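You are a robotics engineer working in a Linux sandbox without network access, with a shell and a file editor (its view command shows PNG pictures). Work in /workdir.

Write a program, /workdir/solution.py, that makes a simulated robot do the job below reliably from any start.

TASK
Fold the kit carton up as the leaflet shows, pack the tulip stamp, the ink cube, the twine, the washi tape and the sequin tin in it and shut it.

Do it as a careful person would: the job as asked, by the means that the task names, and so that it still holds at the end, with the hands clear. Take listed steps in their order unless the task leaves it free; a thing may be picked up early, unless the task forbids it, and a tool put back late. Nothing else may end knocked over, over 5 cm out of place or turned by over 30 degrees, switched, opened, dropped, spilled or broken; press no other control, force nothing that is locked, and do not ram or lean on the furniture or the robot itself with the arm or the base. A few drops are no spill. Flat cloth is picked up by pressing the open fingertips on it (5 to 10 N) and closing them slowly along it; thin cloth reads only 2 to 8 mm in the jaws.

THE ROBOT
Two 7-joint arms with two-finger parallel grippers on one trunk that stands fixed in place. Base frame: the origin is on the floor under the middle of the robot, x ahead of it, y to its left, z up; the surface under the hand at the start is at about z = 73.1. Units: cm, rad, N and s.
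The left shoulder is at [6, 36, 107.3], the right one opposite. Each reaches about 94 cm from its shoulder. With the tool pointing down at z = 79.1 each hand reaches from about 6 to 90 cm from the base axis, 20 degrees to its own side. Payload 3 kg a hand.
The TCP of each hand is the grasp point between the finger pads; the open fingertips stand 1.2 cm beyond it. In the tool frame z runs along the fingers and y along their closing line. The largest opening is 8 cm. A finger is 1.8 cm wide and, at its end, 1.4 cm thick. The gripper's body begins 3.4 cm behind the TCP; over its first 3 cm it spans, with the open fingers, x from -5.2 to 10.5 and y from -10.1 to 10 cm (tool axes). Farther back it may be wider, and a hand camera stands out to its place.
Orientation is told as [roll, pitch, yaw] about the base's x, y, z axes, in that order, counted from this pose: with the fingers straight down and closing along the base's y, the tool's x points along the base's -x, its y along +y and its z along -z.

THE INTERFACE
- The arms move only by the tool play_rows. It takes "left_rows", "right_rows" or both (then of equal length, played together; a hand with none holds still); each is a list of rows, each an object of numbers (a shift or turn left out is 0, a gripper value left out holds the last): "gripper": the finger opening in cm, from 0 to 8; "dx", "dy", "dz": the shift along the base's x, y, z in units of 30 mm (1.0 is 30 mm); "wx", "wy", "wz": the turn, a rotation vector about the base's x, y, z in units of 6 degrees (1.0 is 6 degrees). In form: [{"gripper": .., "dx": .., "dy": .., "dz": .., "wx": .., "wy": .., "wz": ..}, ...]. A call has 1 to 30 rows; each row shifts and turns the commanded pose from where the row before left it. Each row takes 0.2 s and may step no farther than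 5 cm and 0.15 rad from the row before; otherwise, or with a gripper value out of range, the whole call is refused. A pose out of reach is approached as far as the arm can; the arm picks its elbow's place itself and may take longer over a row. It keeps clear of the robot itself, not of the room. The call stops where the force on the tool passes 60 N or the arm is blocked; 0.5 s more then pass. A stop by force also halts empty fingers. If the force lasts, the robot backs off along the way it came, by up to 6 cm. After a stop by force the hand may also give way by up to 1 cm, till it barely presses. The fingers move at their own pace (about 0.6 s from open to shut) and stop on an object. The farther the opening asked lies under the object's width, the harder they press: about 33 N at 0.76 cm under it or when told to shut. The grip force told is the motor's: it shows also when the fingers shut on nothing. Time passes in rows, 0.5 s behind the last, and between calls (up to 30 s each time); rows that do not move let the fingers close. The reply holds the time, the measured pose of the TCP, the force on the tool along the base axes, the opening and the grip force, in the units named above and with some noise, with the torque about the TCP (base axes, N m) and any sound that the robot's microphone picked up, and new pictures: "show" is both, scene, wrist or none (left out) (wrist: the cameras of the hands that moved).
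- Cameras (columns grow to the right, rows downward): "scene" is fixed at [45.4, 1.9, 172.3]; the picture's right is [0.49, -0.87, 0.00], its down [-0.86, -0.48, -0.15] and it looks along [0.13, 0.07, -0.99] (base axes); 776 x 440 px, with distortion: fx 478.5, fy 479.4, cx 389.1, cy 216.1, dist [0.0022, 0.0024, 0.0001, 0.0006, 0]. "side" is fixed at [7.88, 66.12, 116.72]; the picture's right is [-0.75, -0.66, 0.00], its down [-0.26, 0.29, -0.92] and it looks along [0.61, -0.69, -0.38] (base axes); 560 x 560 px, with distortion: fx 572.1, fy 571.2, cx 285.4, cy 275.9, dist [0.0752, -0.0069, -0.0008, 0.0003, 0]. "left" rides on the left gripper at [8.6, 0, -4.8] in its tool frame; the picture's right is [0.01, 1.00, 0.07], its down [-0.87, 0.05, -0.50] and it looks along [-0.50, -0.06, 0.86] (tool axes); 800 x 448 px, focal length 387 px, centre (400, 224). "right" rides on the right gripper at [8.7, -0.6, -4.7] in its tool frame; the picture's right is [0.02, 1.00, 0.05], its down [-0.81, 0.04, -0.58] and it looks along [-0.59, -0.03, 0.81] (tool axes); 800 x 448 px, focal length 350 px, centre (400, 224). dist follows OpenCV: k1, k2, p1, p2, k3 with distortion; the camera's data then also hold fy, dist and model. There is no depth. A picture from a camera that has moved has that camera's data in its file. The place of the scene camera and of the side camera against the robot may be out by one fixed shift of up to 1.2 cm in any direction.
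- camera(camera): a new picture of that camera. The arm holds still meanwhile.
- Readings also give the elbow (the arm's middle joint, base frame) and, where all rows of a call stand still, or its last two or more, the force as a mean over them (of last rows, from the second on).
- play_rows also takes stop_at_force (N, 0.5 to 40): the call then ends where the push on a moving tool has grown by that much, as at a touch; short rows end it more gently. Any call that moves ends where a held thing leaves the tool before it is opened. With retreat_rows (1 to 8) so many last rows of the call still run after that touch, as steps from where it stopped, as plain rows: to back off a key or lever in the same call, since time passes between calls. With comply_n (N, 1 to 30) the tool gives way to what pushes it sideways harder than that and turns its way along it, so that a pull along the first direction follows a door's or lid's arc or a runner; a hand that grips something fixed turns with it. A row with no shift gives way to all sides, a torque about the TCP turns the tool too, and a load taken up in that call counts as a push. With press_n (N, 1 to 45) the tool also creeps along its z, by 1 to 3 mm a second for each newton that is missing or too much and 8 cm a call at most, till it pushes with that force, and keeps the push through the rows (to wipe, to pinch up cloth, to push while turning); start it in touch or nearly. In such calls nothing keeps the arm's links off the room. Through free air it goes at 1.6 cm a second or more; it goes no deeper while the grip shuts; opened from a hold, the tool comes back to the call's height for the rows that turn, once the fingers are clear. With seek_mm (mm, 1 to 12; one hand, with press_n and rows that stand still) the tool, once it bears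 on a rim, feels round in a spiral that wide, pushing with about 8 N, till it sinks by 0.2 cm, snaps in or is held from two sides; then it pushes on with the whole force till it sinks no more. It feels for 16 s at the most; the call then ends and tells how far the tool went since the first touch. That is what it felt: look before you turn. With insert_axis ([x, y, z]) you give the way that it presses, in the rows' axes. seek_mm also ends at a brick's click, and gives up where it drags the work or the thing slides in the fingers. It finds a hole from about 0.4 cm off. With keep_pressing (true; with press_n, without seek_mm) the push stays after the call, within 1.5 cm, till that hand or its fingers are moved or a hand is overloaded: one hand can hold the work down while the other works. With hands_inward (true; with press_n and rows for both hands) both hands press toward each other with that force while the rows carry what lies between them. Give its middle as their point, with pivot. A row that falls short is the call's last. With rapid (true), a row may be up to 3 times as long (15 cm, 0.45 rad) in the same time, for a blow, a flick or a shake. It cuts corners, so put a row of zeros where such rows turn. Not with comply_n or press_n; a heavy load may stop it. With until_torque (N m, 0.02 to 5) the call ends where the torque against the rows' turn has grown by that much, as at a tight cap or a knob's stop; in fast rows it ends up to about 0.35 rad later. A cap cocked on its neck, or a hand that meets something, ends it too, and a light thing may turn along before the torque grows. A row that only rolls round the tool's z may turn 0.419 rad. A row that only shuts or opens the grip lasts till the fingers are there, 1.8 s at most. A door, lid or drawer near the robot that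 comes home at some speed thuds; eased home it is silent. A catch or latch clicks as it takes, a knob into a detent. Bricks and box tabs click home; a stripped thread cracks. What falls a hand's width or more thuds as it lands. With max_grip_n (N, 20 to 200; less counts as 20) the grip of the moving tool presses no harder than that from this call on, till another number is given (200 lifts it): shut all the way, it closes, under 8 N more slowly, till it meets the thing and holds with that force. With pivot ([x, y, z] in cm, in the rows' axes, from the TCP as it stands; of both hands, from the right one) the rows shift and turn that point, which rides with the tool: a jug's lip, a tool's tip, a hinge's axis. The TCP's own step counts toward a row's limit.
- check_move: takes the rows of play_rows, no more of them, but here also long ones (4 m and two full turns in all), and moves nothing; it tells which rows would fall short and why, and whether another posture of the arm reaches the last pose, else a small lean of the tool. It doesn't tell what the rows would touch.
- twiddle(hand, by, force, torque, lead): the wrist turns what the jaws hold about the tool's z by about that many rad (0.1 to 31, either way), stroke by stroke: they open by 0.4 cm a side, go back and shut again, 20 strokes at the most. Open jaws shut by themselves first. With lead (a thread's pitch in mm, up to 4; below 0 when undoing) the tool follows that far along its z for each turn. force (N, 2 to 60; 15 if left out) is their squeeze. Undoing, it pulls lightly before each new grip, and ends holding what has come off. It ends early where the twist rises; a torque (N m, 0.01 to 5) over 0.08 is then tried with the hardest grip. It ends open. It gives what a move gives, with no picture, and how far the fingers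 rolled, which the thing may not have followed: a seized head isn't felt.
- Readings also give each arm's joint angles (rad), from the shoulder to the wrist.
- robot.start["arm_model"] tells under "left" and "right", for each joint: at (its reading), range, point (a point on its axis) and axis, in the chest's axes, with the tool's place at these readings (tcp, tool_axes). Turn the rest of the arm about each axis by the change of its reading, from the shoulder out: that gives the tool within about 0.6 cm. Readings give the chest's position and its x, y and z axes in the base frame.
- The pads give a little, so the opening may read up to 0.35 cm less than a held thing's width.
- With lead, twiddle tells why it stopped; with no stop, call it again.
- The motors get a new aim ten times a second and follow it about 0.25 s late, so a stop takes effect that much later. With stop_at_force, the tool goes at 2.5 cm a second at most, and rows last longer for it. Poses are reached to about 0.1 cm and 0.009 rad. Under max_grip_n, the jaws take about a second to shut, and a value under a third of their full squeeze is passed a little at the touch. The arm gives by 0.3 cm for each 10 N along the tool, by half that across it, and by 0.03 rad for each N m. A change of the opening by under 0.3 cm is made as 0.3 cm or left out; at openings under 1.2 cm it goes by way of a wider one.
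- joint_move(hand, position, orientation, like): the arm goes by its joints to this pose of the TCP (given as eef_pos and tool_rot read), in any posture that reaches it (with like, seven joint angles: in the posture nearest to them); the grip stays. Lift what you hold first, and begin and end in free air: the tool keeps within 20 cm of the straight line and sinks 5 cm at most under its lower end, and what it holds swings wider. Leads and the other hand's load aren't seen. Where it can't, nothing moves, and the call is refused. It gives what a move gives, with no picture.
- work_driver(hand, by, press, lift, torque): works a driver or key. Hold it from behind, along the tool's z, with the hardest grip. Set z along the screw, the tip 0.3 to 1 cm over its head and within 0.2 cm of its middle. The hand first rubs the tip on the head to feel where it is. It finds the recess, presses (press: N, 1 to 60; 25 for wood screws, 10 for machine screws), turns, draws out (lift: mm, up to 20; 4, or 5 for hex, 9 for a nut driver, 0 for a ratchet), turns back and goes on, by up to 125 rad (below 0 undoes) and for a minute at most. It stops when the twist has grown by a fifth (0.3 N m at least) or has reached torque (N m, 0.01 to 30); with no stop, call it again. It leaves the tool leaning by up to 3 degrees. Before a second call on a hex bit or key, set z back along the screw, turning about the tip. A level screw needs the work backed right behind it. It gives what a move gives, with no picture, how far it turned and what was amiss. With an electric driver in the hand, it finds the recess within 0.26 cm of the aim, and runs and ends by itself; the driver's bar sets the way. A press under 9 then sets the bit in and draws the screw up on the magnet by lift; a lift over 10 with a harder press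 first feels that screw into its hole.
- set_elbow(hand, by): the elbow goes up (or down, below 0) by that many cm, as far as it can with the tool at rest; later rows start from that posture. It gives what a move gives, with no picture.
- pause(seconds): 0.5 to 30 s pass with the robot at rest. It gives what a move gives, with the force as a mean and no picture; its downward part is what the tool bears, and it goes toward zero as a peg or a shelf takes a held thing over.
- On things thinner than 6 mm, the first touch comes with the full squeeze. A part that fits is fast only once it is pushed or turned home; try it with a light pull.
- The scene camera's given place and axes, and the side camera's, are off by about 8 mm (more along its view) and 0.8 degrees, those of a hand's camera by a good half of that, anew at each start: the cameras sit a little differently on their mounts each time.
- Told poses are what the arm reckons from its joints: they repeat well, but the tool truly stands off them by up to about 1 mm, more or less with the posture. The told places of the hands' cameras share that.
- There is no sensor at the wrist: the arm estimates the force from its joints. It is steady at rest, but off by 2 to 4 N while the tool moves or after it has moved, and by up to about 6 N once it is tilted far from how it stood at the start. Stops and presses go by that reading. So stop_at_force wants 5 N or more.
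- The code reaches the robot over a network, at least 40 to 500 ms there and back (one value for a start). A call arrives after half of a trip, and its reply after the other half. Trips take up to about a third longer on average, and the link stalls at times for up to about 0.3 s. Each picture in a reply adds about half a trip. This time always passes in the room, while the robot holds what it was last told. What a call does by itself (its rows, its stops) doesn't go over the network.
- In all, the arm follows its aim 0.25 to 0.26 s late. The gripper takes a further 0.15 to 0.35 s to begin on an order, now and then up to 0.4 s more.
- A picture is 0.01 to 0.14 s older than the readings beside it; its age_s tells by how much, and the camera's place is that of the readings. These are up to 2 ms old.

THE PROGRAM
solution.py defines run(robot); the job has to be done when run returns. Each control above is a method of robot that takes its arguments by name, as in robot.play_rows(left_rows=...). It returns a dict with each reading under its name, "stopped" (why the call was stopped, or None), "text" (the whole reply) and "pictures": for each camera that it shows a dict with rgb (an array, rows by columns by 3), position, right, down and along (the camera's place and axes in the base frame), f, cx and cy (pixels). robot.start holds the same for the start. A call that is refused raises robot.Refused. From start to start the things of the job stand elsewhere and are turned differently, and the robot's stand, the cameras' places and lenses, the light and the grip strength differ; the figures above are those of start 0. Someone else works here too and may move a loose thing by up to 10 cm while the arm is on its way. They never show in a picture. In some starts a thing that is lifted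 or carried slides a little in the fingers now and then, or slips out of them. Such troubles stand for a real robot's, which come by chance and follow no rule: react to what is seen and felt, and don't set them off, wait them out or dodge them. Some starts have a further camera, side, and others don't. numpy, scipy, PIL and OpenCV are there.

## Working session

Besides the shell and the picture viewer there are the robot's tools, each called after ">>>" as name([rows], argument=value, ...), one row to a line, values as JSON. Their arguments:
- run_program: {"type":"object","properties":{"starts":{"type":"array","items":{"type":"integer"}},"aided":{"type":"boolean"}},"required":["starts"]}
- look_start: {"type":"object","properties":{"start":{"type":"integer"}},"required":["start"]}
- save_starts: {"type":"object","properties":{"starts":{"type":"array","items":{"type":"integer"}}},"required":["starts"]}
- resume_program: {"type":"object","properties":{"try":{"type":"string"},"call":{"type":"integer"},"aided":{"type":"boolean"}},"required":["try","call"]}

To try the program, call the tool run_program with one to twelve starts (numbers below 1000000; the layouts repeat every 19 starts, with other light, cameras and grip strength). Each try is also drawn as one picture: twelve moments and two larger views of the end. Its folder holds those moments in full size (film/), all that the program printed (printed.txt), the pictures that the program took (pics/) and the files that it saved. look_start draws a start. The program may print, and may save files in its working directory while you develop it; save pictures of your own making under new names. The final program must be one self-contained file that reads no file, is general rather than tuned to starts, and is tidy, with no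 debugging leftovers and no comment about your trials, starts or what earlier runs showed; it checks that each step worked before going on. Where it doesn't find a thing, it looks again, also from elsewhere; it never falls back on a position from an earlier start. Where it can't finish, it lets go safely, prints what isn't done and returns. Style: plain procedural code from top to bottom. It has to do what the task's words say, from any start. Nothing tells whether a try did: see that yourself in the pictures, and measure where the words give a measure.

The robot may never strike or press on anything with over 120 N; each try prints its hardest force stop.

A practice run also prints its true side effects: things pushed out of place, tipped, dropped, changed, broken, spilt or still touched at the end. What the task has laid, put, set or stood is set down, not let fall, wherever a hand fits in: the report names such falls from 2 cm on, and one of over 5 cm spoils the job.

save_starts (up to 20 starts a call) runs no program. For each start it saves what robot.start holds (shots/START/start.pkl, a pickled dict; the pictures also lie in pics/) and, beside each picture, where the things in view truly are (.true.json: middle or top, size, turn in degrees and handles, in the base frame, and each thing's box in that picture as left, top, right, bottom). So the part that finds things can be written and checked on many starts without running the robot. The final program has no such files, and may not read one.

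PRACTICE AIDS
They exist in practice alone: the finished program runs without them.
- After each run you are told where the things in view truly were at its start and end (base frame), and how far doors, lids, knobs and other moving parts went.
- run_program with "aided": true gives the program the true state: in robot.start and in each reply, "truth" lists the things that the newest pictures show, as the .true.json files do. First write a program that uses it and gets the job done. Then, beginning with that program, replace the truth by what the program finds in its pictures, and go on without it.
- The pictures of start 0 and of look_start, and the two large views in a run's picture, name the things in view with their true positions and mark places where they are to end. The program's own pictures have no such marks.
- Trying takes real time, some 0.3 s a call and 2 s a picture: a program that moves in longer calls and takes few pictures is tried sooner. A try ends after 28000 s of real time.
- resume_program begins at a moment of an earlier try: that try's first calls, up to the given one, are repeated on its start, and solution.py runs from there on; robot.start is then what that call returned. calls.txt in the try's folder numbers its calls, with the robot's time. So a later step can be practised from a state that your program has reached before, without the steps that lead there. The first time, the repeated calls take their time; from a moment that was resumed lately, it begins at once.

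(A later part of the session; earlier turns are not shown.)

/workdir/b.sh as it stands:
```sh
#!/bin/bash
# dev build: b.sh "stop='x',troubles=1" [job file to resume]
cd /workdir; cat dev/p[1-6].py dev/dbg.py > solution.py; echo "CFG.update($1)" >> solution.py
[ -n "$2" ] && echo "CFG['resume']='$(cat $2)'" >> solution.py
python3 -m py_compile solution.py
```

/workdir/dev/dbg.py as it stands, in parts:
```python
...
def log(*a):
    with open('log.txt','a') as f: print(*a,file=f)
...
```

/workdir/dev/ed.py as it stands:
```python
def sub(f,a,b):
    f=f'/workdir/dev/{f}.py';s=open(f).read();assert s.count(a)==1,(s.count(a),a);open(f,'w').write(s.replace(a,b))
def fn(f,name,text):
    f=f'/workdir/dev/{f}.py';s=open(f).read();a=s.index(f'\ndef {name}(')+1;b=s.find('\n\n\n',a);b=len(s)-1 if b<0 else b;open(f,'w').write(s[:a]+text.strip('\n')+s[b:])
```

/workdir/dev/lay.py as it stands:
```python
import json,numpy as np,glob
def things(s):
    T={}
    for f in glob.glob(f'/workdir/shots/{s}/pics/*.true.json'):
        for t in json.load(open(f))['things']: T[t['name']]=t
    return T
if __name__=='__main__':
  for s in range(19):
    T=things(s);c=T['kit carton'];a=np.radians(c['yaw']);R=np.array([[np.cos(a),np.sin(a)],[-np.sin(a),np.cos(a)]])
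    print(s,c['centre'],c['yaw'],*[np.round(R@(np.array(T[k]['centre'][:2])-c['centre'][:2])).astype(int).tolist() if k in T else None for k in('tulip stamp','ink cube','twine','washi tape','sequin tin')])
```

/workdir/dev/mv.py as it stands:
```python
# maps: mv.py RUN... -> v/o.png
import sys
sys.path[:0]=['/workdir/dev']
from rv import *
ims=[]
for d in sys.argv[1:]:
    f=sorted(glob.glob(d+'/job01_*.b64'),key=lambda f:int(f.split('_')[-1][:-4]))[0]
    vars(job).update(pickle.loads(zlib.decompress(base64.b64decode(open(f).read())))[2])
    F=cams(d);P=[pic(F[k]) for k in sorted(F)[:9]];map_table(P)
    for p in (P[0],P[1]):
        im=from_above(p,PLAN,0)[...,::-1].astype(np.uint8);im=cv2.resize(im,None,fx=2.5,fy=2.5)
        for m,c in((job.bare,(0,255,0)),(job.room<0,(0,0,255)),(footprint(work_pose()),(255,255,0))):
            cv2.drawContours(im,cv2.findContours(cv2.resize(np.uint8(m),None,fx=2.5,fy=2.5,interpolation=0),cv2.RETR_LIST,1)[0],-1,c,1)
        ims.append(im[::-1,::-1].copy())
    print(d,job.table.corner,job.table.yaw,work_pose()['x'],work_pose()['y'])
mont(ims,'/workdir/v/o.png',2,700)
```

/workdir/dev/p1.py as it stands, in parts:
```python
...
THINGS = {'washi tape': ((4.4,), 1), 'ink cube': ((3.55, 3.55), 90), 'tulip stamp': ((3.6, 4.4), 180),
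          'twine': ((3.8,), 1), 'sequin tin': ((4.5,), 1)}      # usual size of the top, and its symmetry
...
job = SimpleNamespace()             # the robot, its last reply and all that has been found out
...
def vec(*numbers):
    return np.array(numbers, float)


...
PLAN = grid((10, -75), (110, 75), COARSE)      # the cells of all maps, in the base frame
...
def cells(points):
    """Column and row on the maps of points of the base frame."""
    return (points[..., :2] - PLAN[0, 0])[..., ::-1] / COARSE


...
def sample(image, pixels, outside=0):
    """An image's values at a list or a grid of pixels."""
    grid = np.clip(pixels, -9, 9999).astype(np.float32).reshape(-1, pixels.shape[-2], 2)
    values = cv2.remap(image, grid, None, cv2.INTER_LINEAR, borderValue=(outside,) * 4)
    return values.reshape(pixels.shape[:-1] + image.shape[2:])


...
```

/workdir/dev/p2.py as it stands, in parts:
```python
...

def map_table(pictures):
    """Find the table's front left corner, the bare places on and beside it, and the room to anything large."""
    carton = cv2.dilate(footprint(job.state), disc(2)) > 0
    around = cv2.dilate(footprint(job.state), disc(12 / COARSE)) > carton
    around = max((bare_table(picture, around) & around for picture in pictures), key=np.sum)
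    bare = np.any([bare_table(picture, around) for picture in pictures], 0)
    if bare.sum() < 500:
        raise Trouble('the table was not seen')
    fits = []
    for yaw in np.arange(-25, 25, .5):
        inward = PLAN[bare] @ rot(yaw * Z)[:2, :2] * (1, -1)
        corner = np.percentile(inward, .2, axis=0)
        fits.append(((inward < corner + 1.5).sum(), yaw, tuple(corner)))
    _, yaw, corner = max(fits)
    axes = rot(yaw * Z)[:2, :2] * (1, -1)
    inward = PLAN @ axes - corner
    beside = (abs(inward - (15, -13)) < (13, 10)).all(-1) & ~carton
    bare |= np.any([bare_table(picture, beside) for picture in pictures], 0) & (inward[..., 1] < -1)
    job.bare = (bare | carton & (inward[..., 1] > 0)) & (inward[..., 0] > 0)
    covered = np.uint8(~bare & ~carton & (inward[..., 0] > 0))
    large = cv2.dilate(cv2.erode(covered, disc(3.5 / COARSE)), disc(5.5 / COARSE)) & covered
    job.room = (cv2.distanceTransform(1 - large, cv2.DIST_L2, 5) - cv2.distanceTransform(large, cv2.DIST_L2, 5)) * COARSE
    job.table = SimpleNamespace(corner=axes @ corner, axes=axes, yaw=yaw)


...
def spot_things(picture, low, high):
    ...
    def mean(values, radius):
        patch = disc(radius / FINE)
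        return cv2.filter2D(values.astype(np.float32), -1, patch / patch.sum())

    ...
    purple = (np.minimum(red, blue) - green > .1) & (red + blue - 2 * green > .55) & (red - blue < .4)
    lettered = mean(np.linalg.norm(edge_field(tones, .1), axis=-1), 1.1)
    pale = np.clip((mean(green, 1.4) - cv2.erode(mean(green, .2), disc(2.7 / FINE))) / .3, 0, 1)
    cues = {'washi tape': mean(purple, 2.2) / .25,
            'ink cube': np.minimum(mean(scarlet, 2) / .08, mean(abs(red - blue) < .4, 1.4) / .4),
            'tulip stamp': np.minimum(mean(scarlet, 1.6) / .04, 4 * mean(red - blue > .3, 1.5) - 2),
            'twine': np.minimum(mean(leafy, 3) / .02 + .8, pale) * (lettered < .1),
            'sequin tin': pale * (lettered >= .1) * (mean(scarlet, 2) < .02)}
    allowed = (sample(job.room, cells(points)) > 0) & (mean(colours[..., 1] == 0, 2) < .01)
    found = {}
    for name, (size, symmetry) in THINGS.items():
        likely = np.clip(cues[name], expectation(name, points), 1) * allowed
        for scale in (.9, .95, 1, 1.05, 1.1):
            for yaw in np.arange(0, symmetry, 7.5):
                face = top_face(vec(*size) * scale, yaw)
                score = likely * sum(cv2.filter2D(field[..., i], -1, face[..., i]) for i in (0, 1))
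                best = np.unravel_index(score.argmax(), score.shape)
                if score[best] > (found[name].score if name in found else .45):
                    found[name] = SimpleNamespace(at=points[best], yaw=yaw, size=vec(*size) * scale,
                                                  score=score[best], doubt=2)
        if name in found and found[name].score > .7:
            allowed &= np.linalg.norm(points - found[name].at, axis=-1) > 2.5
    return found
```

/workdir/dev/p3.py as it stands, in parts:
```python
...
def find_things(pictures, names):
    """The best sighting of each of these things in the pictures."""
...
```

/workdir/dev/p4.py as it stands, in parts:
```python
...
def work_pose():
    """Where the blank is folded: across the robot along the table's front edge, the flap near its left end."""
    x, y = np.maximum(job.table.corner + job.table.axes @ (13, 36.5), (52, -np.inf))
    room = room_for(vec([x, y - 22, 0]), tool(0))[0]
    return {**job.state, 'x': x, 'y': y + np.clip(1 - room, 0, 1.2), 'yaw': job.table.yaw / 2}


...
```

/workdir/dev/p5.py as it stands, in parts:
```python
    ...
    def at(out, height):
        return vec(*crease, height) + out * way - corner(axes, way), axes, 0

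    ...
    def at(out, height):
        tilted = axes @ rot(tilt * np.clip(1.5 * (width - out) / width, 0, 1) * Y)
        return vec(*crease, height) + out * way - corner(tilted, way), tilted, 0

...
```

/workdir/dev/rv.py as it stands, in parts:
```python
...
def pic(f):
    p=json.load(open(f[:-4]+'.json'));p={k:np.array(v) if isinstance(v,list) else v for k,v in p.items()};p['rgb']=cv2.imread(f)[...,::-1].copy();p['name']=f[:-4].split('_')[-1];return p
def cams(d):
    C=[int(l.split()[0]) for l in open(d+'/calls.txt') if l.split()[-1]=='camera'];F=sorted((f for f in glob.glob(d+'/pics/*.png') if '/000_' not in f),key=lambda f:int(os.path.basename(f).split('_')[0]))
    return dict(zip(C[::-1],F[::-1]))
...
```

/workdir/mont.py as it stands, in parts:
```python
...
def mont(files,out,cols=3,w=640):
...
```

```bash
cd /workdir && export OMP_NUM_THREADS=1 OPENBLAS_NUM_THREADS=1 && cat > dev/refresh.py <<'F'
import sys
sys.path[:0]=['/workdir/dev']
from rv import *
def one(d):
    f=sorted(glob.glob(d+'/job01_*.b64'),key=lambda f:int(f.split('_')[-1][:-4]))[0]
    J=pickle.loads(zlib.decompress(base64.b64decode(open(f).read())));vars(job).clear();vars(job).update(J[2])
    F=cams(d);P=[pic(F[k]) for k in sorted(F)[:9]];map_table(P)
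    for thing in job.things.values(): job.bare |= np.linalg.norm(PLAN - thing.at, axis=-1) < 4
    o='/workdir/jobs/start'+d.split('start')[1];os.makedirs(o,exist_ok=True)
    open(o+'/job.b64','wb').write(base64.b64encode(zlib.compress(pickle.dumps((J[0],J[1],dict(vars(job)))))))
if __name__=='__main__':
    from multiprocessing import Pool
    best={}
    for f in sorted(glob.glob('runs/[01][0-9][0-9]*/job01_*.b64')):
        d=os.path.dirname(f)
        if glob.glob(d+'/job00*'): best[d.split('start')[1]]=d
    Pool(2).map(one,list(best.values()))
F
python3 dev/refresh.py; python3 dev/dry.py none jobs/start{60,88,202,206,54,89,203}/job.b64 | grep -v "all$" | cut -c1-200; grep -E "found|TROUBLE" runs/066_start205/log.txt | head -12; python3 - <<'F'
import sys
sys.path[:0]=['/workdir/dev']
from rv import *
d='runs/066_start205';F=cams(d)
n=[int(l.split()[1][1:]) for l in open(d+'/log.txt') if l.startswith('found') and 'washi tape ' in l][0]
K=[k for k in sorted(F) if k>=n-1][:4]
mont([cv2.imread(F[k]) for k in K],'/workdir/v/o.png',2,700)
F
```

```text
3 work 53,-3 t1228 r:twi(65,-19)>(76,-20) r:ink(72,-26)>(77,-28)
12 work 52,-12 t1252 l:seq(66,10)>(75,10) r:tul(67,-1)>(74,-0) r:ink(68,-25)>(74,-28)
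12 work 52,-13 t1250 l:seq(66,10)>(75,10) r:tul(67,-1)>(74,-0) r:ink(69,-25)>(74,-28)
16 work 54,1 t1438 l:seq(77,32)>(74,45) l:twi(78,26)>(68,44) l:ink(77,16)>(62,44) r:tul(79,-2)>(48,-32) r:was(84,-16)>(81,-14)
16 work 54,1 t1449 l:seq(77,32)>(74,45) l:twi(78,26)>(80,46) l:ink(77,16)>(67,44) r:tul(79,-2)>(48,-32) r:was(84,-16)>(81,-14)
13 work 55,-5 t1220 r:twi(72,-18)>(77,-18) l:tul(81,0)>(80,22)
13 work 55,-5 t1219 r:twi(72,-18)>(77,-18) l:tul(81,0)>(80,22)
break_crease:997<raise_sides:1039 arms -0.2 ('l5', 'l5') [12, 12]
break_crease:994<raise_sides:1039 arms 1.1 ('l5', 'l5') [12]
travel:532<pick_up:737 rack 1.17 rcam model window wall [16]
pick_up:738<make_room:871 rack 1.17 rcam model window wall [16]
pick_up:740<make_room:871 rack 1.17 rcam model window wall [16]
lift:504<travel:530 rack 1.17 rcam model window wall [16]
pick_up:738<make_room:871 thing 0.17 ltip sequin tin [13, 13]
found n64 ['washi tape'] left yaw0 lean0
found n94 tulip stamp left yaw15 lean0 ink :0.79/0.00 tuli:0.78/0.21
found n110 ['washi tape'] left yaw0 lean0
found n140 ink cube left yaw-8 lean0 wash:0.59/2.05 ink :0.81/0.00 tuli:0.57/1.88 sequ:0.59/8.37
found n157 ['washi tape'] left yaw0 lean0
found n187 washi tape left yaw-15 lean10 sequ:0.68/0.89
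found n219 washi tape left yaw-15 lean10 sequ:0.67/0.89
found n251 washi tape left yaw-15 lean10 sequ:0.66/0.89
found n283 washi tape left yaw-15 lean10 sequ:0.67/0.89
found n315 washi tape left yaw0 lean0 sequ:0.73/0.89
TROUBLE n345 the washi tape was not seen clearly
found n348 ['washi tape'] left yaw0 lean0
```

View /workdir/v/o.png

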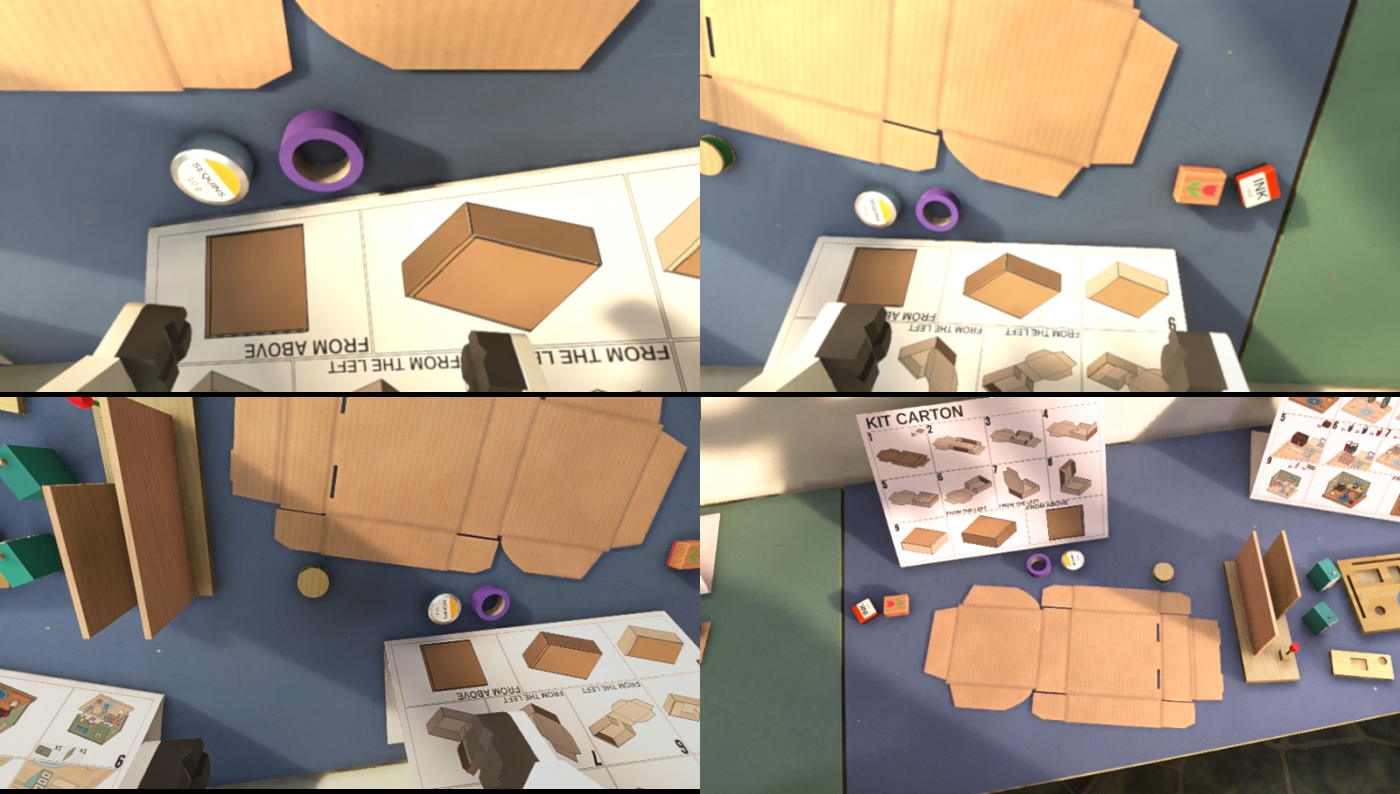

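```bash
cd /workdir && export OMP_NUM_THREADS=1 OPENBLAS_NUM_THREADS=1 && python3 dev/mv.py runs/066_start205; cat > dev/t_room2.py <<'F'
import sys
sys.path[:0]=['/workdir/dev']
from rv import *
from lay import things
out=[]
for f in sorted(glob.glob('jobs/*/job.b64'))+sorted(glob.glob('runs/066_start205/job01_*'))[:1]:
    vars(job).update(pickle.loads(zlib.decompress(base64.b64decode(open(f).read())))[2]);s=int(f.split('start')[1].split('/')[0]);T=things(s%19)
    out.append((round(float(min(sample(job.room,cells(vec(*T[k]['centre'])[None]))[0] for k in THINGS if k in T)),1),s,s%19))
print(sorted(out)[:16])
F
python3 dev/t_room2.py
```

```text
runs/066_start205 [37.50270869 39.21680215] 4.0 53.017152633847715 3.712548471801391
[(-2.1, 205, 15), (-2.1, 205, 15), (0.2, 16, 16), (0.3, 91, 15), (1.2, 83, 7), (1.7, 86, 10), (1.7, 105, 10), (1.7, 200, 10), (1.8, 206, 16), (1.9, 93, 17), (2.1, 54, 16), (2.4, 207, 17), (2.5, 58, 1), (2.6, 85, 9), (4.1, 104, 9), (4.6, 68, 11)]
```

View /workdir/v/o.png

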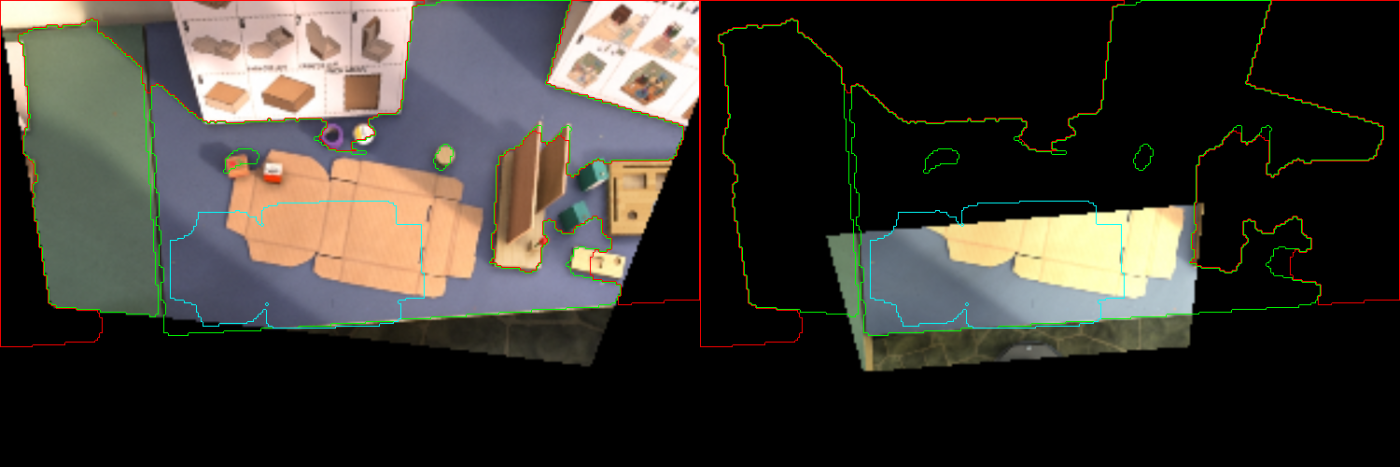

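```bash
cd /workdir && export OMP_NUM_THREADS=1 OPENBLAS_NUM_THREADS=1 && (cd dev; python3 - <<'F'
from ed import *
sub('p2',"""    allowed = (sample(job.room, cells(points)) > 0) & (mean(colours[..., 1] == 0, 2) < .01)
""","""    allowed = np.interp(sample(job.room, cells(points)), (-4, -3.5, 0), (0, .9, 1)) * (mean(colours[..., 1] == 0, 2) < .01)
""")
sub('p2',"allowed &= np.linalg.norm","allowed *= np.linalg.norm")
sub('p2',"""    job.bare = (bare | carton""","""    for thing in job.things.values():
        bare |= np.linalg.norm(PLAN - thing.at, axis=-1) < 3.8
    job.bare = (bare | carton""")
sub('p3',"""    for thing in job.things.values():
        job.bare |= np.linalg.norm(PLAN - thing.at, axis=-1) < 4
""","""    map_table(pictures)
""")
F
); ./b.sh ""; cat > dev/refresh.py <<'F'
import sys
sys.path[:0]=['/workdir/dev']
from rv import *
from lay import things
def one(d):
    f=sorted(glob.glob(d+'/job01_*.b64'),key=lambda f:int(f.split('_')[-1][:-4]))[0];s=int(d.split('start')[1])
    J=pickle.loads(zlib.decompress(base64.b64decode(open(f).read())));vars(job).clear();vars(job).update(J[2]);old=job.things;job.things={}
    F=cams(d);P=[pic(F[k]) for k in sorted(F)[:12]];map_table(P[:9])
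    job.things=find_things(P[9:],THINGS);map_table(P[:9]);T=things(s%19);out=''
    for k in THINGS:
        t=job.things.get(k);c=T[k]['centre'][:2] if k in T else old[k].at
        if not t: out+=f' {k} missing';job.things[k]=old[k];continue
        e=np.linalg.norm(t.at-c);r=sample(job.room,cells(t.at[None]))[0]
        if e>.6 or t.score<.7 or r<2: out+=f' {k[:4]} s{t.score:.2f} e{e:.1f} r{r:.1f}'
    o=f'/workdir/jobs/start{s}';os.makedirs(o,exist_ok=True)
    open(o+'/job.b64','wb').write(base64.b64encode(zlib.compress(pickle.dumps((J[0],J[1],dict(vars(job)))))))
    return f'{s}({s%19}){out}' if out else None
if __name__=='__main__':
    from multiprocessing import Pool
    best={}
    for f in sorted(glob.glob('runs/[01][0-9][0-9]*/job01_*.b64')):
        d=os.path.dirname(f)
        if glob.glob(d+'/job00*'): best[d.split('start')[1]]=d
    print(len(best),*filter(None,Pool(2).map(one,list(best.values()))),sep='\n')
F
time python3 dev/refresh.py
```

```text
37
57(0) ink  s0.88 e0.7 r7.6
59(2) sequ s0.94 e0.8 r4.8
105(10) wash s0.91 e1.3 r4.0
real	6m26.870s
user	11m45.938s
sys	0m3.149s
```

```bash
cd /workdir && export OMP_NUM_THREADS=1 OPENBLAS_NUM_THREADS=1 && (cd dev; python3 - <<'F'
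from ed import *
sub('p4',"(52, -np.inf)","(52, -7)")
F
); ./b.sh "troubles=8"; python3 dev/dry.py none jobs/start{202,205,91,83,97,84}/job.b64 | grep -v "all$" | grep -v " r7 " | cut -c1-200
```

```text
12 work 52,-7 t1250 l:seq(66,10)>(75,10) r:tul(67,-1)>(74,-0) r:ink(69,-25)>(74,-28)
15 work 53,4 t1357 l:tul(73,24)>(74,32) l:ink(72,16)>(69,46) l:was(80,4)>(76,46) r:seq(80,-3)>(81,-18) r:twi(76,-20)>(82,-24)
15 work 53,4 t1365 l:tul(74,24)>(74,32) l:ink(72,16)>(80,38) l:was(80,4)>(79,46) l:seq(80,-3)>(72,46) r:twi(76,-20)>(79,-18)
7 work 52,-4 t1314 l:was(68,15)>(73,29) l:seq(71,-5)>(64,38) r:ink(72,-10)>(80,-28) l:twi(76,15)>(72,38)
2 work 52,-7 t1268 l:tul(73,17)>(78,22) l:twi(72,8)>(82,26) r:ink(67,-33)>(44,-40)
8 work 54,-6 t1224 l:tul(65,25)>(74,28) r:seq(87,-27)>(84,-25)
travel:534<park:549 lim 0.0 r1 [8, 7]
```

>>> run_program(starts=[201,202,204,205,206,212], aided=true)

```text
start 201: the program ran to its end; ended at 455 s after 165 calls; force stops 0; side effects: none; picture: runs/070_start201/film.png
truly, at the start (base frame, cm): kit carton middle [62.0, -15.3, 73.3], turned -22.0 degrees; tulip stamp middle [76.5, 23.5, 74.1], turned 86.0 degrees; kit carton inside top [62.0, -15.1, 73.4], turned -22.0 degrees; ink cube middle [87.9, 4.9, 74.1], turned -126.0 degrees; twine middle [79.3, -13.0, 74.2], turned -74.0 degrees; washi tape middle [75.9, -34.9, 74.0], turned -101.0 degrees; sequin tin middle [74.4, -26.8, 74.1], turned 152.0 degrees; model tulip middle [56.7, -44.1, 76.6], turned -109.0 degrees; model window wall middle [67.7, -42.4, 79.2], turned -19.0 degrees; kit carton left lid wing middle [61.3, 9.0, 73.3], turned to 0.0 degrees (shut 90.0, open 0.0); kit carton left back ear middle [56.2, -0.9, 73.3], turned to -0.0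 degrees (shut 90.0, open 0.0); kit carton inner wall middle [55.6, -31.0, 73.3], turned to 0.0 degrees (shut 90.0, open 0.0); model clock wall middle [69.1, -48.3, 79.2], turned -19.0 degrees; kit carton wall top middle [56.7, -28.4, 73.3], turned to 0.0 degrees (shut 90.0, open 0.0); wall rack middle [64.7, -43.9, 74.4], turned -109.0 degrees; kit carton front wall middle [57.7, -25.7, 73.3], turned to 0.0 degrees (shut 90.0, open 0.0)
truly, at the end (base frame, cm): kit carton middle [62.0, -15.3, 73.3], turned -22.0 degrees; tulip stamp middle [82.4, 22.4, 74.1], turned 177.0 degrees; kit carton inside top [62.1, -15.2, 73.4], turned -22.0 degrees; ink cube middle [89.9, 12.6, 74.1], turned -129.0 degrees; twine middle [81.3, -19.0, 74.2], turned -88.0 degrees; washi tape middle [75.9, -34.9, 74.0], turned -101.0 degrees; sequin tin middle [80.5, -28.1, 74.1], turned 151.0 degrees; kit carton right lid wing middle [79.3, 1.7, 73.3], turned to -0.0 degrees (shut 90.0, open 0.0); kit carton lid flap middle [74.0, 14.5, 73.3], turned to -0.0 degrees (shut 90.0, open 0.0); carton leaflet middle [101.6, -8.0, 86.4], turned -95.0 degrees; kit carton lid middle [70.2, 5.0, 73.3], turned to 0.0 degrees (shut 90.0, open 0.0); kit carton right back ear middle [76.1, -9.0, 73.3], turned to 0.0 degrees (shut 90.0, open 0.0); kit carton left lid wing middle [61.4, 8.9, 73.3], turned to -0.0 degrees (shut 90.0, open 0.0); model tulip middle [56.7, -44.1, 76.6], turned -109.0 degrees; kit carton back wall middle [66.2, -4.9, 73.3], turned to -0.0 degrees (shut 90.0, open 0.0); model desk top middle [48.7, -61.8, 73.6], turned -69.0 degrees
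truly, parts that move: kit carton left lid wing turns from 90 (shut) to 0 (open) degrees: 0 at the start, 0 to 0 on the way, -0 at the end; kit carton left back ear turns from 90 (shut) to 0 (open) degrees: -0 at the start, -0 to -0 on the way, 0 at the end; kit carton inner wall turns from 90 (shut) to 0 (open) degrees: 0 at the start, 0 to 0 on the way, -0 at the end; kit carton wall top turns from 90 (shut) to 0 (open) degrees: 0 at the start, 0 to 0 on the way, 0 at the end; kit carton front wall turns from 90 (shut) to 0 (open) degrees: 0 at the start, 0 to 0 on the way, 0 at the end; kit carton right front ear turns from 90 (shut) to 0 (open) degrees: 0 at the start, 0 to 0 on the way, 0 at the end; kit carton left front ear turns from 90 (shut) to 0 (open) degrees: 0 at the start, 0 to 0 on the way, 0 at the end; kit carton back wall turns from 90 (shut) to 0 (open) degrees: -0.1 at the start, -0.1 to 0 on the way, -0 at the end
lay_out: the ink cube was not gripped
lay_out: the left arm fell short
lay_out: the left arm fell short
lay_out: the left arm fell short
lay_out: the left arm fell short
Not done: lay_out, raise_sides, fold_front_ears, fold_back_ears, raise_front, lock_front, raise_back, fold_wings, fold_flap, raise_back, pack, shut

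start 202: the program ran to its end; ended at 1940 s after 679 calls; force stops 0; side effects: none; picture: runs/070_start202/film.png
truly, at the start (base frame, cm): kit carton middle [48.6, -9.0, 73.7], turned -5.0 degrees; tulip stamp middle [66.7, -0.7, 74.5], turned 62.0 degrees; kit carton inside top [48.6, -8.8, 73.8], turned -5.0 degrees; ink cube middle [68.5, -25.5, 74.5], turned -46.0 degrees; twine middle [73.1, -17.3, 74.6], turned 88.0 degrees; washi tape middle [78.7, -42.9, 74.4], turned -64.0 degrees; sequin tin middle [65.8, 10.1, 74.5], turned 70.0 degrees; kit carton right lid wing middle [60.1, 12.4, 73.7], turned to 0.0 degrees (shut 90.0, open 0.0); model window wall middle [55.3, -47.5, 79.7], turned 16.0 degrees; model clock wall middle [59.9, -51.6, 79.7], turned 16.0 degrees; kit carton lid flap middle [51.2, 23.1, 73.7], turned to 0.0 degrees (shut 90.0, open 0.0); kit carton lid middle [50.4, 12.9, 73.7], turned to 0.0 degrees (shut 90.0, open 0.0); kit carton right back ear middle [60.2, 1.3, 73.7], turned to 0.0 degrees (shut 90.0, open 0.0); model tulip middle [47.1, -55.2, 77.1], turned -74.0 degrees; wall rack middle [53.7, -50.4, 74.8], turned -74.0 degrees; kit carton inner wall middle [47.2, -25.9, 73.7], turned to 0.0 degrees (shut 90.0, open 0.0)
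truly, at the end (base frame, cm): kit carton middle [52.2, -8.4, 73.7], turned 0.0 degrees; tulip stamp middle [47.7, -8.6, 74.8], turned 1.0 degrees; kit carton inside top [52.2, -8.3, 73.8], turned 0.0 degrees; ink cube middle [52.5, -8.6, 74.8], turned -90.0 degrees; twine middle [56.7, -8.3, 74.9], turned 73.0 degrees; washi tape middle [52.0, -13.1, 74.7], turned 25.0 degrees; sequin tin middle [52.2, -3.3, 74.8], turned 29.0 degrees; model tulip middle [47.1, -55.2, 77.1], turned -74.0 degrees; model window wall middle [55.3, -47.5, 79.7], turned 16.0 degrees; model clock wall middle [59.9, -51.6, 79.7], turned 16.0 degrees; wall rack middle [53.7, -50.4, 74.8], turned -74.0 degrees; model drawer unit middle [52.0, -67.5, 76.5], turned -98.0 degrees; model desk top middle [39.8, -68.9, 74.0], turned -105.0 degrees; model drawer unit middle [61.9, -63.2, 76.5], turned -65.0 degrees
truly, parts that move: kit carton right lid wing turns from 90 (shut) to 0 (open) degrees: 0 at the start, 0 to 160.1 on the way, 94.5 at the end; kit carton lid flap turns from 90 (shut) to 0 (open) degrees: 0 at the start, 0 to 101.3 on the way, 88.1 at the end; kit carton lid turns from 90 (shut) to 0 (open) degrees: 0 at the start, -2.5 to 91.4 on the way, 91.4 at the end; kit carton right back ear turns from 90 (shut) to 0 (open) degrees: 0 at the start, -59.4 to 152.9 on the way, 89.4 at the end; kit carton inner wall turns from 90 (shut) to 0 (open) degrees: 0 at the start, 0 to 124.2 on the way, 91.6 at the end; kit carton wall top turns from 90 (shut) to 0 (open) degrees: -0 at the start, -0 to 89.2 on the way, 87.6 at the end; kit carton front wall turns from 90 (shut) to 0 (open) degrees: -0 at the start, -0.1 to 91.3 on the way, 89.4 at the end; kit carton right front ear turns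 from 90 (shut) to 0 (open) degrees: -0 at the start, -58.6 to 152.3 on the way, 89.6 at the end
The carton is folded, packed and shut.

start 204: the program ran to its end; ended at 2023 s after 708 calls; force stops 0; side effects: none; picture: runs/070_start204/film.png
truly, at the start (base frame, cm): kit carton middle [56.4, -1.9, 72.9], turned -24.0 degrees; tulip stamp middle [71.8, -24.0, 73.8], turned -68.0 degrees; kit carton inside top [56.4, -1.7, 73.1], turned -24.0 degrees; ink cube middle [75.3, 19.5, 74.0], turned -163.0 degrees; twine middle [82.5, 30.5, 73.8], turned 109.0 degrees; washi tape middle [73.6, 7.7, 74.0], turned -146.0 degrees; sequin tin middle [79.5, -4.3, 73.6], turned -112.0 degrees; model window wall middle [70.3, -32.4, 79.2], turned -9.0 degrees; model tulip middle [59.2, -36.1, 76.4], turned -99.0 degrees; model clock wall middle [72.8, -38.3, 79.2], turned -9.0 degrees; wall rack middle [67.4, -34.4, 74.1], turned -99.0 degrees; kit carton right front ear middle [61.5, -16.5, 72.9], turned to 0.0 degrees (shut 90.0, open 0.0); kit carton inner wall middle [49.4, -17.3, 72.9], turned to -0.0 degrees (shut 90.0, open 0.0); kit carton wall top middle [50.6, -14.7, 72.9], turned to -0.0 degrees (shut 90.0, open 0.0); kit carton front wall middle [51.7, -12.1, 72.9], turned to -0.0 degrees (shut 90.0, open 0.0); model drawer unit middle [66.3, -51.4, 75.8], turned -127.0 degrees
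truly, at the end (base frame, cm): kit carton middle [55.1, -1.8, 72.9], turned -1.0 degrees; tulip stamp middle [50.6, -1.2, 74.1], turned -1.0 degrees; kit carton inside top [55.1, -1.6, 73.1], turned -1.0 degrees; ink cube middle [55.4, -1.1, 74.0], turned 180.0 degrees; twine middle [59.5, -1.5, 74.1], turned 168.0 degrees; washi tape middle [55.2, -5.7, 74.0], turned 153.0 degrees; sequin tin middle [55.1, 4.1, 73.9], turned -58.0 degrees; model desk top middle [54.7, -53.9, 73.3], turned -101.0 degrees; model tulip middle [59.2, -36.1, 76.4], turned -99.0 degrees; model drawer unit middle [66.3, -51.4, 75.8], turned -127.0 degrees; model book chest middle [57.9, -72.6, 74.4], turned -129.0 degrees; model clock wall middle [72.8, -38.3, 79.2], turned -9.0 degrees; model window wall middle [70.3, -32.4, 79.2], turned -9.0 degrees
truly, parts that move: kit carton right front ear turns from 90 (shut) to 0 (open) degrees: 0 at the start, -59.8 to 151.7 on the way, 89.6 at the end; kit carton inner wall turns from 90 (shut) to 0 (open) degrees: -0 at the start, -0 to 107.2 on the way, 90.3 at the end; kit carton wall top turns from 90 (shut) to 0 (open) degrees: -0 at the start, -0 to 89.5 on the way, 88.9 at the end; kit carton front wall turns from 90 (shut) to 0 (open) degrees: -0 at the start, -0 to 90.6 on the way, 89.4 at the end; kit carton left back ear turns from 90 (shut) to 0 (open) degrees: 0 at the start, -62.1 to 152.5 on the way, 89.4 at the end; kit carton left lid wing turns from 90 (shut) to 0 (open) degrees: 0 at the start, 0 to 165.2 on the way, 97.4 at the end; kit carton left side turns from 90 (shut) to 0 (open) degrees: -0 at the start, -0 to 155.7 on the way, 89.2 at the end; kit carton back wall turns from 90 (shut) to 0 (open) degrees: -0 at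 the start, -0.9 to 90.5 on the way, 87.5 at the end
pack: stopped in row 5 (left hand): the held thing left the tool; the commanded pose is now the measured one
pack: stopped in row 6 (right hand): the held thing left the tool; the commanded pose is now the measured one
The carton is folded, packed and shut.

start 205: the program ran to its end; ended at 1947 s after 761 calls; force stops 0; side effects: none; picture: runs/070_start205/film.png
truly, at the start (base frame, cm): kit carton middle [60.9, -8.4, 73.0], turned -10.0 degrees; tulip stamp middle [73.7, 23.8, 74.1], turned 10.0 degrees; kit carton inside top [60.9, -8.3, 73.1], turned -10.0 degrees; ink cube middle [72.1, 16.2, 74.1], turned 84.0 degrees; twine middle [75.7, -20.3, 73.8], turned -6.0 degrees; washi tape middle [80.2, 3.7, 73.7], turned -167.0 degrees; sequin tin middle [80.4, -3.1, 73.8], turned 9.0 degrees; kit carton left lid wing middle [55.3, 15.2, 73.0], turned to 0.0 degrees (shut 90.0, open 0.0); kit carton left front ear middle [48.4, -17.6, 73.0], turned to -0.0 degrees (shut 90.0, open 0.0); model tulip middle [56.4, -39.0, 76.4], turned -94.0 degrees; kit carton inner wall middle [57.9, -25.1, 73.0], turned to 0.0 degrees (shut 90.0, open 0.0); kit carton wall top middle [58.4, -22.3, 73.0], turned to 0.0 degrees (shut 90.0, open 0.0); kit carton front wall middle [58.9, -19.5, 73.0], turned to -0.0 degrees (shut 90.0, open 0.0); model window wall middle [67.0, -34.5, 79.1], turned -4.0 degrees; kit carton lid flap middle [66.6, 23.2, 73.0], turned to -0.0 degrees (shut 90.0, open 0.0); kit carton left back ear middle [52.4, 4.5, 73.0], turned to 0.0 degrees (shut 90.0, open 0.0)
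truly, at the end (base frame, cm): kit carton middle [53.2, -2.9, 73.0], turned 0.0 degrees; tulip stamp middle [48.7, -2.8, 74.1], turned 89.0 degrees; kit carton inside top [53.2, -2.7, 73.1], turned 0.0 degrees; ink cube middle [53.3, -2.8, 74.1], turned 90.0 degrees; twine middle [57.8, -2.8, 74.1], turned -21.0 degrees; washi tape middle [53.0, -7.9, 74.0], turned 106.0 degrees; sequin tin middle [53.2, 2.5, 74.1], turned 99.0 degrees; model tulip middle [56.4, -39.0, 76.4], turned -94.0 degrees; model desk top middle [53.3, -53.1, 73.3], turned -102.0 degrees; model drawer unit middle [62.3, -46.9, 75.9], turned -66.0 degrees; model book chest middle [52.2, -74.3, 74.4], turned -101.0 degrees; model window wall middle [67.0, -34.5, 79.1], turned -4.0 degrees; model clock wall middle [70.0, -40.1, 79.1], turned -4.0 degrees; wall rack middle [64.4, -36.7, 74.2], turned -94.0 degrees; model drawer unit middle [71.0, -50.6, 75.9], turned -73.0 degrees; model floor middle [67.0, -66.8, 73.7], turned -89.0 degrees
truly, parts that move: kit carton left lid wing turns from 90 (shut) to 0 (open) degrees: 0 at the start, 0 to 162.2 on the way, 96.5 at the end; kit carton left front ear turns from 90 (shut) to 0 (open) degrees: -0 at the start, -49.9 to 152 on the way, 89.6 at the end; kit carton inner wall turns from 90 (shut) to 0 (open) degrees: 0 at the start, 0 to 110.4 on the way, 89.9 at the end; kit carton wall top turns from 90 (shut) to 0 (open) degrees: 0 at the start, 0 to 96.5 on the way, 89.3 at the end; kit carton front wall turns from 90 (shut) to 0 (open) degrees: -0 at the start, -0 to 91 on the way, 89.4 at the end; kit carton lid flap turns from 90 (shut) to 0 (open) degrees: -0 at the start, -0 to 100.8 on the way, 88 at the end; kit carton left back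 ear turns from 90 (shut) to 0 (open) degrees: 0 at the start, -49.9 to 153 on the way, 89.4 at the end; kit carton left side turns from 90 (shut) to 0 (open) degrees: -0 at the start, -0 to 152.2 on the way, 89.8 at the end
pack: stopped in row 6 (left hand): the held thing left the tool; the commanded pose is now the measured one
pack: stopped in row 1 (right hand): the held thing left the tool; the commanded pose is now the measured one
The carton is folded, packed and shut.

start 206: the program ran to its end; ended at 1976 s after 754 calls; force stops 0; side effects: none; picture: runs/070_start206/film.png
truly, at the start (base frame, cm): kit carton middle [61.0, 16.9, 72.5], turned -171.0 degrees; tulip stamp middle [78.9, -1.9, 73.3], turned -134.0 degrees; kit carton inside top [61.0, 16.7, 72.6], turned -171.0 degrees; ink cube middle [77.2, 16.4, 73.3], turned -179.0 degrees; twine middle [78.2, 25.9, 73.3], turned -143.0 degrees; washi tape middle [84.1, -16.2, 73.2], turned -7.0 degrees; sequin tin middle [77.2, 32.3, 73.2], turned -99.0 degrees; kit carton wall top middle [58.7, 30.8, 72.5], turned to -0.0 degrees (shut 90.0, open 0.0); kit carton inner wall middle [58.2, 33.6, 72.5], turned to -0.0 degrees (shut 90.0, open 0.0); kit carton front wall middle [59.2, 28.0, 72.5], turned to -0.0 degrees (shut 90.0, open 0.0); kit carton left front ear middle [69.7, 29.7, 72.5], turned to -0.0 degrees (shut 90.0, open 0.0); kit carton right front ear middle [48.6, 26.3, 72.5], turned to -0.0 degrees (shut 90.0, open 0.0); kit carton left side middle [71.6, 18.6, 72.5], turned to -0.0 degrees (shut 90.0, open 0.0); kit carton right side middle [50.4, 15.2, 72.5], turned to -0.0 degrees (shut 90.0, open 0.0); model desk top middle [58.5, -53.7, 72.8],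 turned -112.0 degrees; model book chest middle [57.4, -70.9, 74.0], turned -90.0 degrees
truly, at the end (base frame, cm): kit carton middle [54.0, -7.0, 72.5], turned 0.0 degrees; tulip stamp middle [49.5, -6.8, 73.6], turned 177.0 degrees; kit carton inside top [54.0, -6.9, 72.6], turned 0.0 degrees; ink cube middle [54.0, -6.9, 73.6], turned 180.0 degrees; twine middle [58.6, -6.9, 73.6], turned -142.0 degrees; washi tape middle [53.9, -11.6, 73.5], turned 112.0 degrees; sequin tin middle [53.9, -2.0, 73.5], turned -145.0 degrees; model tulip middle [60.1, -41.0, 76.0], turned -56.0 degrees; model desk top middle [58.5, -53.7, 72.8], turned -112.0 degrees; model book chest middle [57.4, -70.9, 74.0], turned -90.0 degrees; model drawer unit middle [69.0, -53.9, 75.2], turned -112.0 degrees; model window wall middle [65.7, -30.7, 78.8], turned 34.0 degrees; wall rack middle [65.0, -34.2, 73.7], turned -56.0 degrees
truly, parts that move: kit carton wall top turns from 90 (shut) to 0 (open) degrees: -0 at the start, -0 to 98 on the way, 89.7 at the end; kit carton inner wall turns from 90 (shut) to 0 (open) degrees: -0 at the start, -0 to 109.6 on the way, 89.5 at the end; kit carton front wall turns from 90 (shut) to 0 (open) degrees: -0 at the start, -0 to 90.6 on the way, 89.4 at the end; kit carton left front ear turns from 90 (shut) to 0 (open) degrees: -0 at the start, -59.7 to 152.5 on the way, 89.6 at the end; kit carton right front ear turns from 90 (shut) to 0 (open) degrees: -0 at the start, -58.3 to 154.6 on the way, 89.6 at the end; kit carton left side turns from 90 (shut) to 0 (open) degrees: -0 at the start, -0 to 155 on the way, 90.2 at the end; kit carton right side turns from 90 (shut) to 0 (open) degrees: -0 at the start, -0 to 154.7 on the way, 89.9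 at the end; kit carton back wall turns from 90 (shut) to 0 (open) degrees: -0 at the start, -0.4 to 90.5 on the way, 87.5 at the end
lay_out: the washi tape was not gripped
The carton is folded, packed and shut.

start 212: the program ran to its end; ended at 1763 s after 656 calls; force stops 0; side effects: none; picture: runs/070_start212/film.png
truly, at the start (base frame, cm): kit carton middle [52.2, 5.3, 72.6], turned 34.0 degrees; tulip stamp middle [75.9, -4.9, 73.4], turned -139.0 degrees; kit carton inside top [52.1, 5.5, 72.7], turned 34.0 degrees; ink cube middle [72.2, -26.0, 73.4], turned -66.0 degrees; twine middle [65.0, -19.2, 73.4], turned -146.0 degrees; washi tape middle [75.8, 11.5, 73.4], turned 99.0 degrees; sequin tin middle [77.9, 19.6, 73.3], turned 152.0 degrees; model window wall middle [63.6, -42.4, 78.6], turned -10.0 degrees; kit carton right lid wing middle [48.0, 29.2, 72.6], turned to 0.0 degrees (shut 90.0, open 0.0); kit carton right back ear middle [55.0, 20.6, 72.6], turned to -0.0 degrees (shut 90.0, open 0.0); model tulip middle [52.9, -45.7, 75.9], turned -100.0 degrees; model clock wall middle [66.0, -48.1, 78.6], turned -10.0 degrees; wall rack middle [60.9, -44.3, 73.7], turned -100.0 degrees; kit carton lid middle [40.1, 23.6, 72.6], turned to 0.1 degrees (shut 90.0, open 0.0); kit carton left front ear middle [49.5, -10.0, 72.6], turned to -0.0 degrees (shut 90.0, open 0.0); kit carton back wall middle [46.0, 14.7, 72.6], turned to -0.1 degrees (shut 90.0, open 0.0)
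truly, at the end (base frame, cm): kit carton middle [53.4, -8.2, 72.6], turned 0.0 degrees; tulip stamp middle [49.1, -8.0, 73.7], turned -176.0 degrees; kit carton inside top [53.4, -8.0, 72.7], turned 0.0 degrees; ink cube middle [53.7, -8.0, 73.7], turned -90.0 degrees; twine middle [58.0, -7.8, 73.7], turned -176.0 degrees; washi tape middle [53.3, -13.0, 73.7], turned 40.0 degrees; sequin tin middle [53.5, -3.2, 73.6], turned 78.0 degrees; model tulip middle [52.9, -45.7, 75.9], turned -100.0 degrees; model desk top middle [50.6, -61.2, 72.9], turned -34.0 degrees; model drawer unit middle [59.6, -58.9, 75.6], turned -96.0 degrees; model window wall middle [63.6, -42.4, 78.6], turned -10.0 degrees; model clock wall middle [66.0, -48.1, 78.6], turned -10.0 degrees; wall rack middle [60.9, -44.3, 73.7], turned -100.0 degrees; model book chest middle [51.9, -80.4, 74.1], turned -58.0 degrees
truly, parts that move: kit carton right lid wing turns from 90 (shut) to 0 (open) degrees: 0 at the start, 0 to 161 on the way, 94.7 at the end; kit carton right back ear turns from 90 (shut) to 0 (open) degrees: -0 at the start, -63.1 to 148.8 on the way, 89.4 at the end; kit carton lid turns from 90 (shut) to 0 (open) degrees: 0.1 at the start, -2.7 to 91 on the way, 91 at the end; kit carton left front ear turns from 90 (shut) to 0 (open) degrees: -0 at the start, -61 to 154 on the way, 89.6 at the end; kit carton back wall turns from 90 (shut) to 0 (open) degrees: -0.1 at the start, -2.3 to 90.5 on the way, 87.4 at the end; kit carton inner wall turns from 90 (shut) to 0 (open) degrees: 0 at the start, 0 to 123.9 on the way, 91.5 at the end; kit carton wall top turns from 90 (shut) to 0 (open) degrees: 0 at the start, 0 to 89.1 on the way, 87.7 at the end; kit carton front wall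 turns from 90 (shut) to 0 (open) degrees: 0 at the start, 0 to 91.3 on the way, 89.4 at the end
The carton is folded, packed and shut.
```

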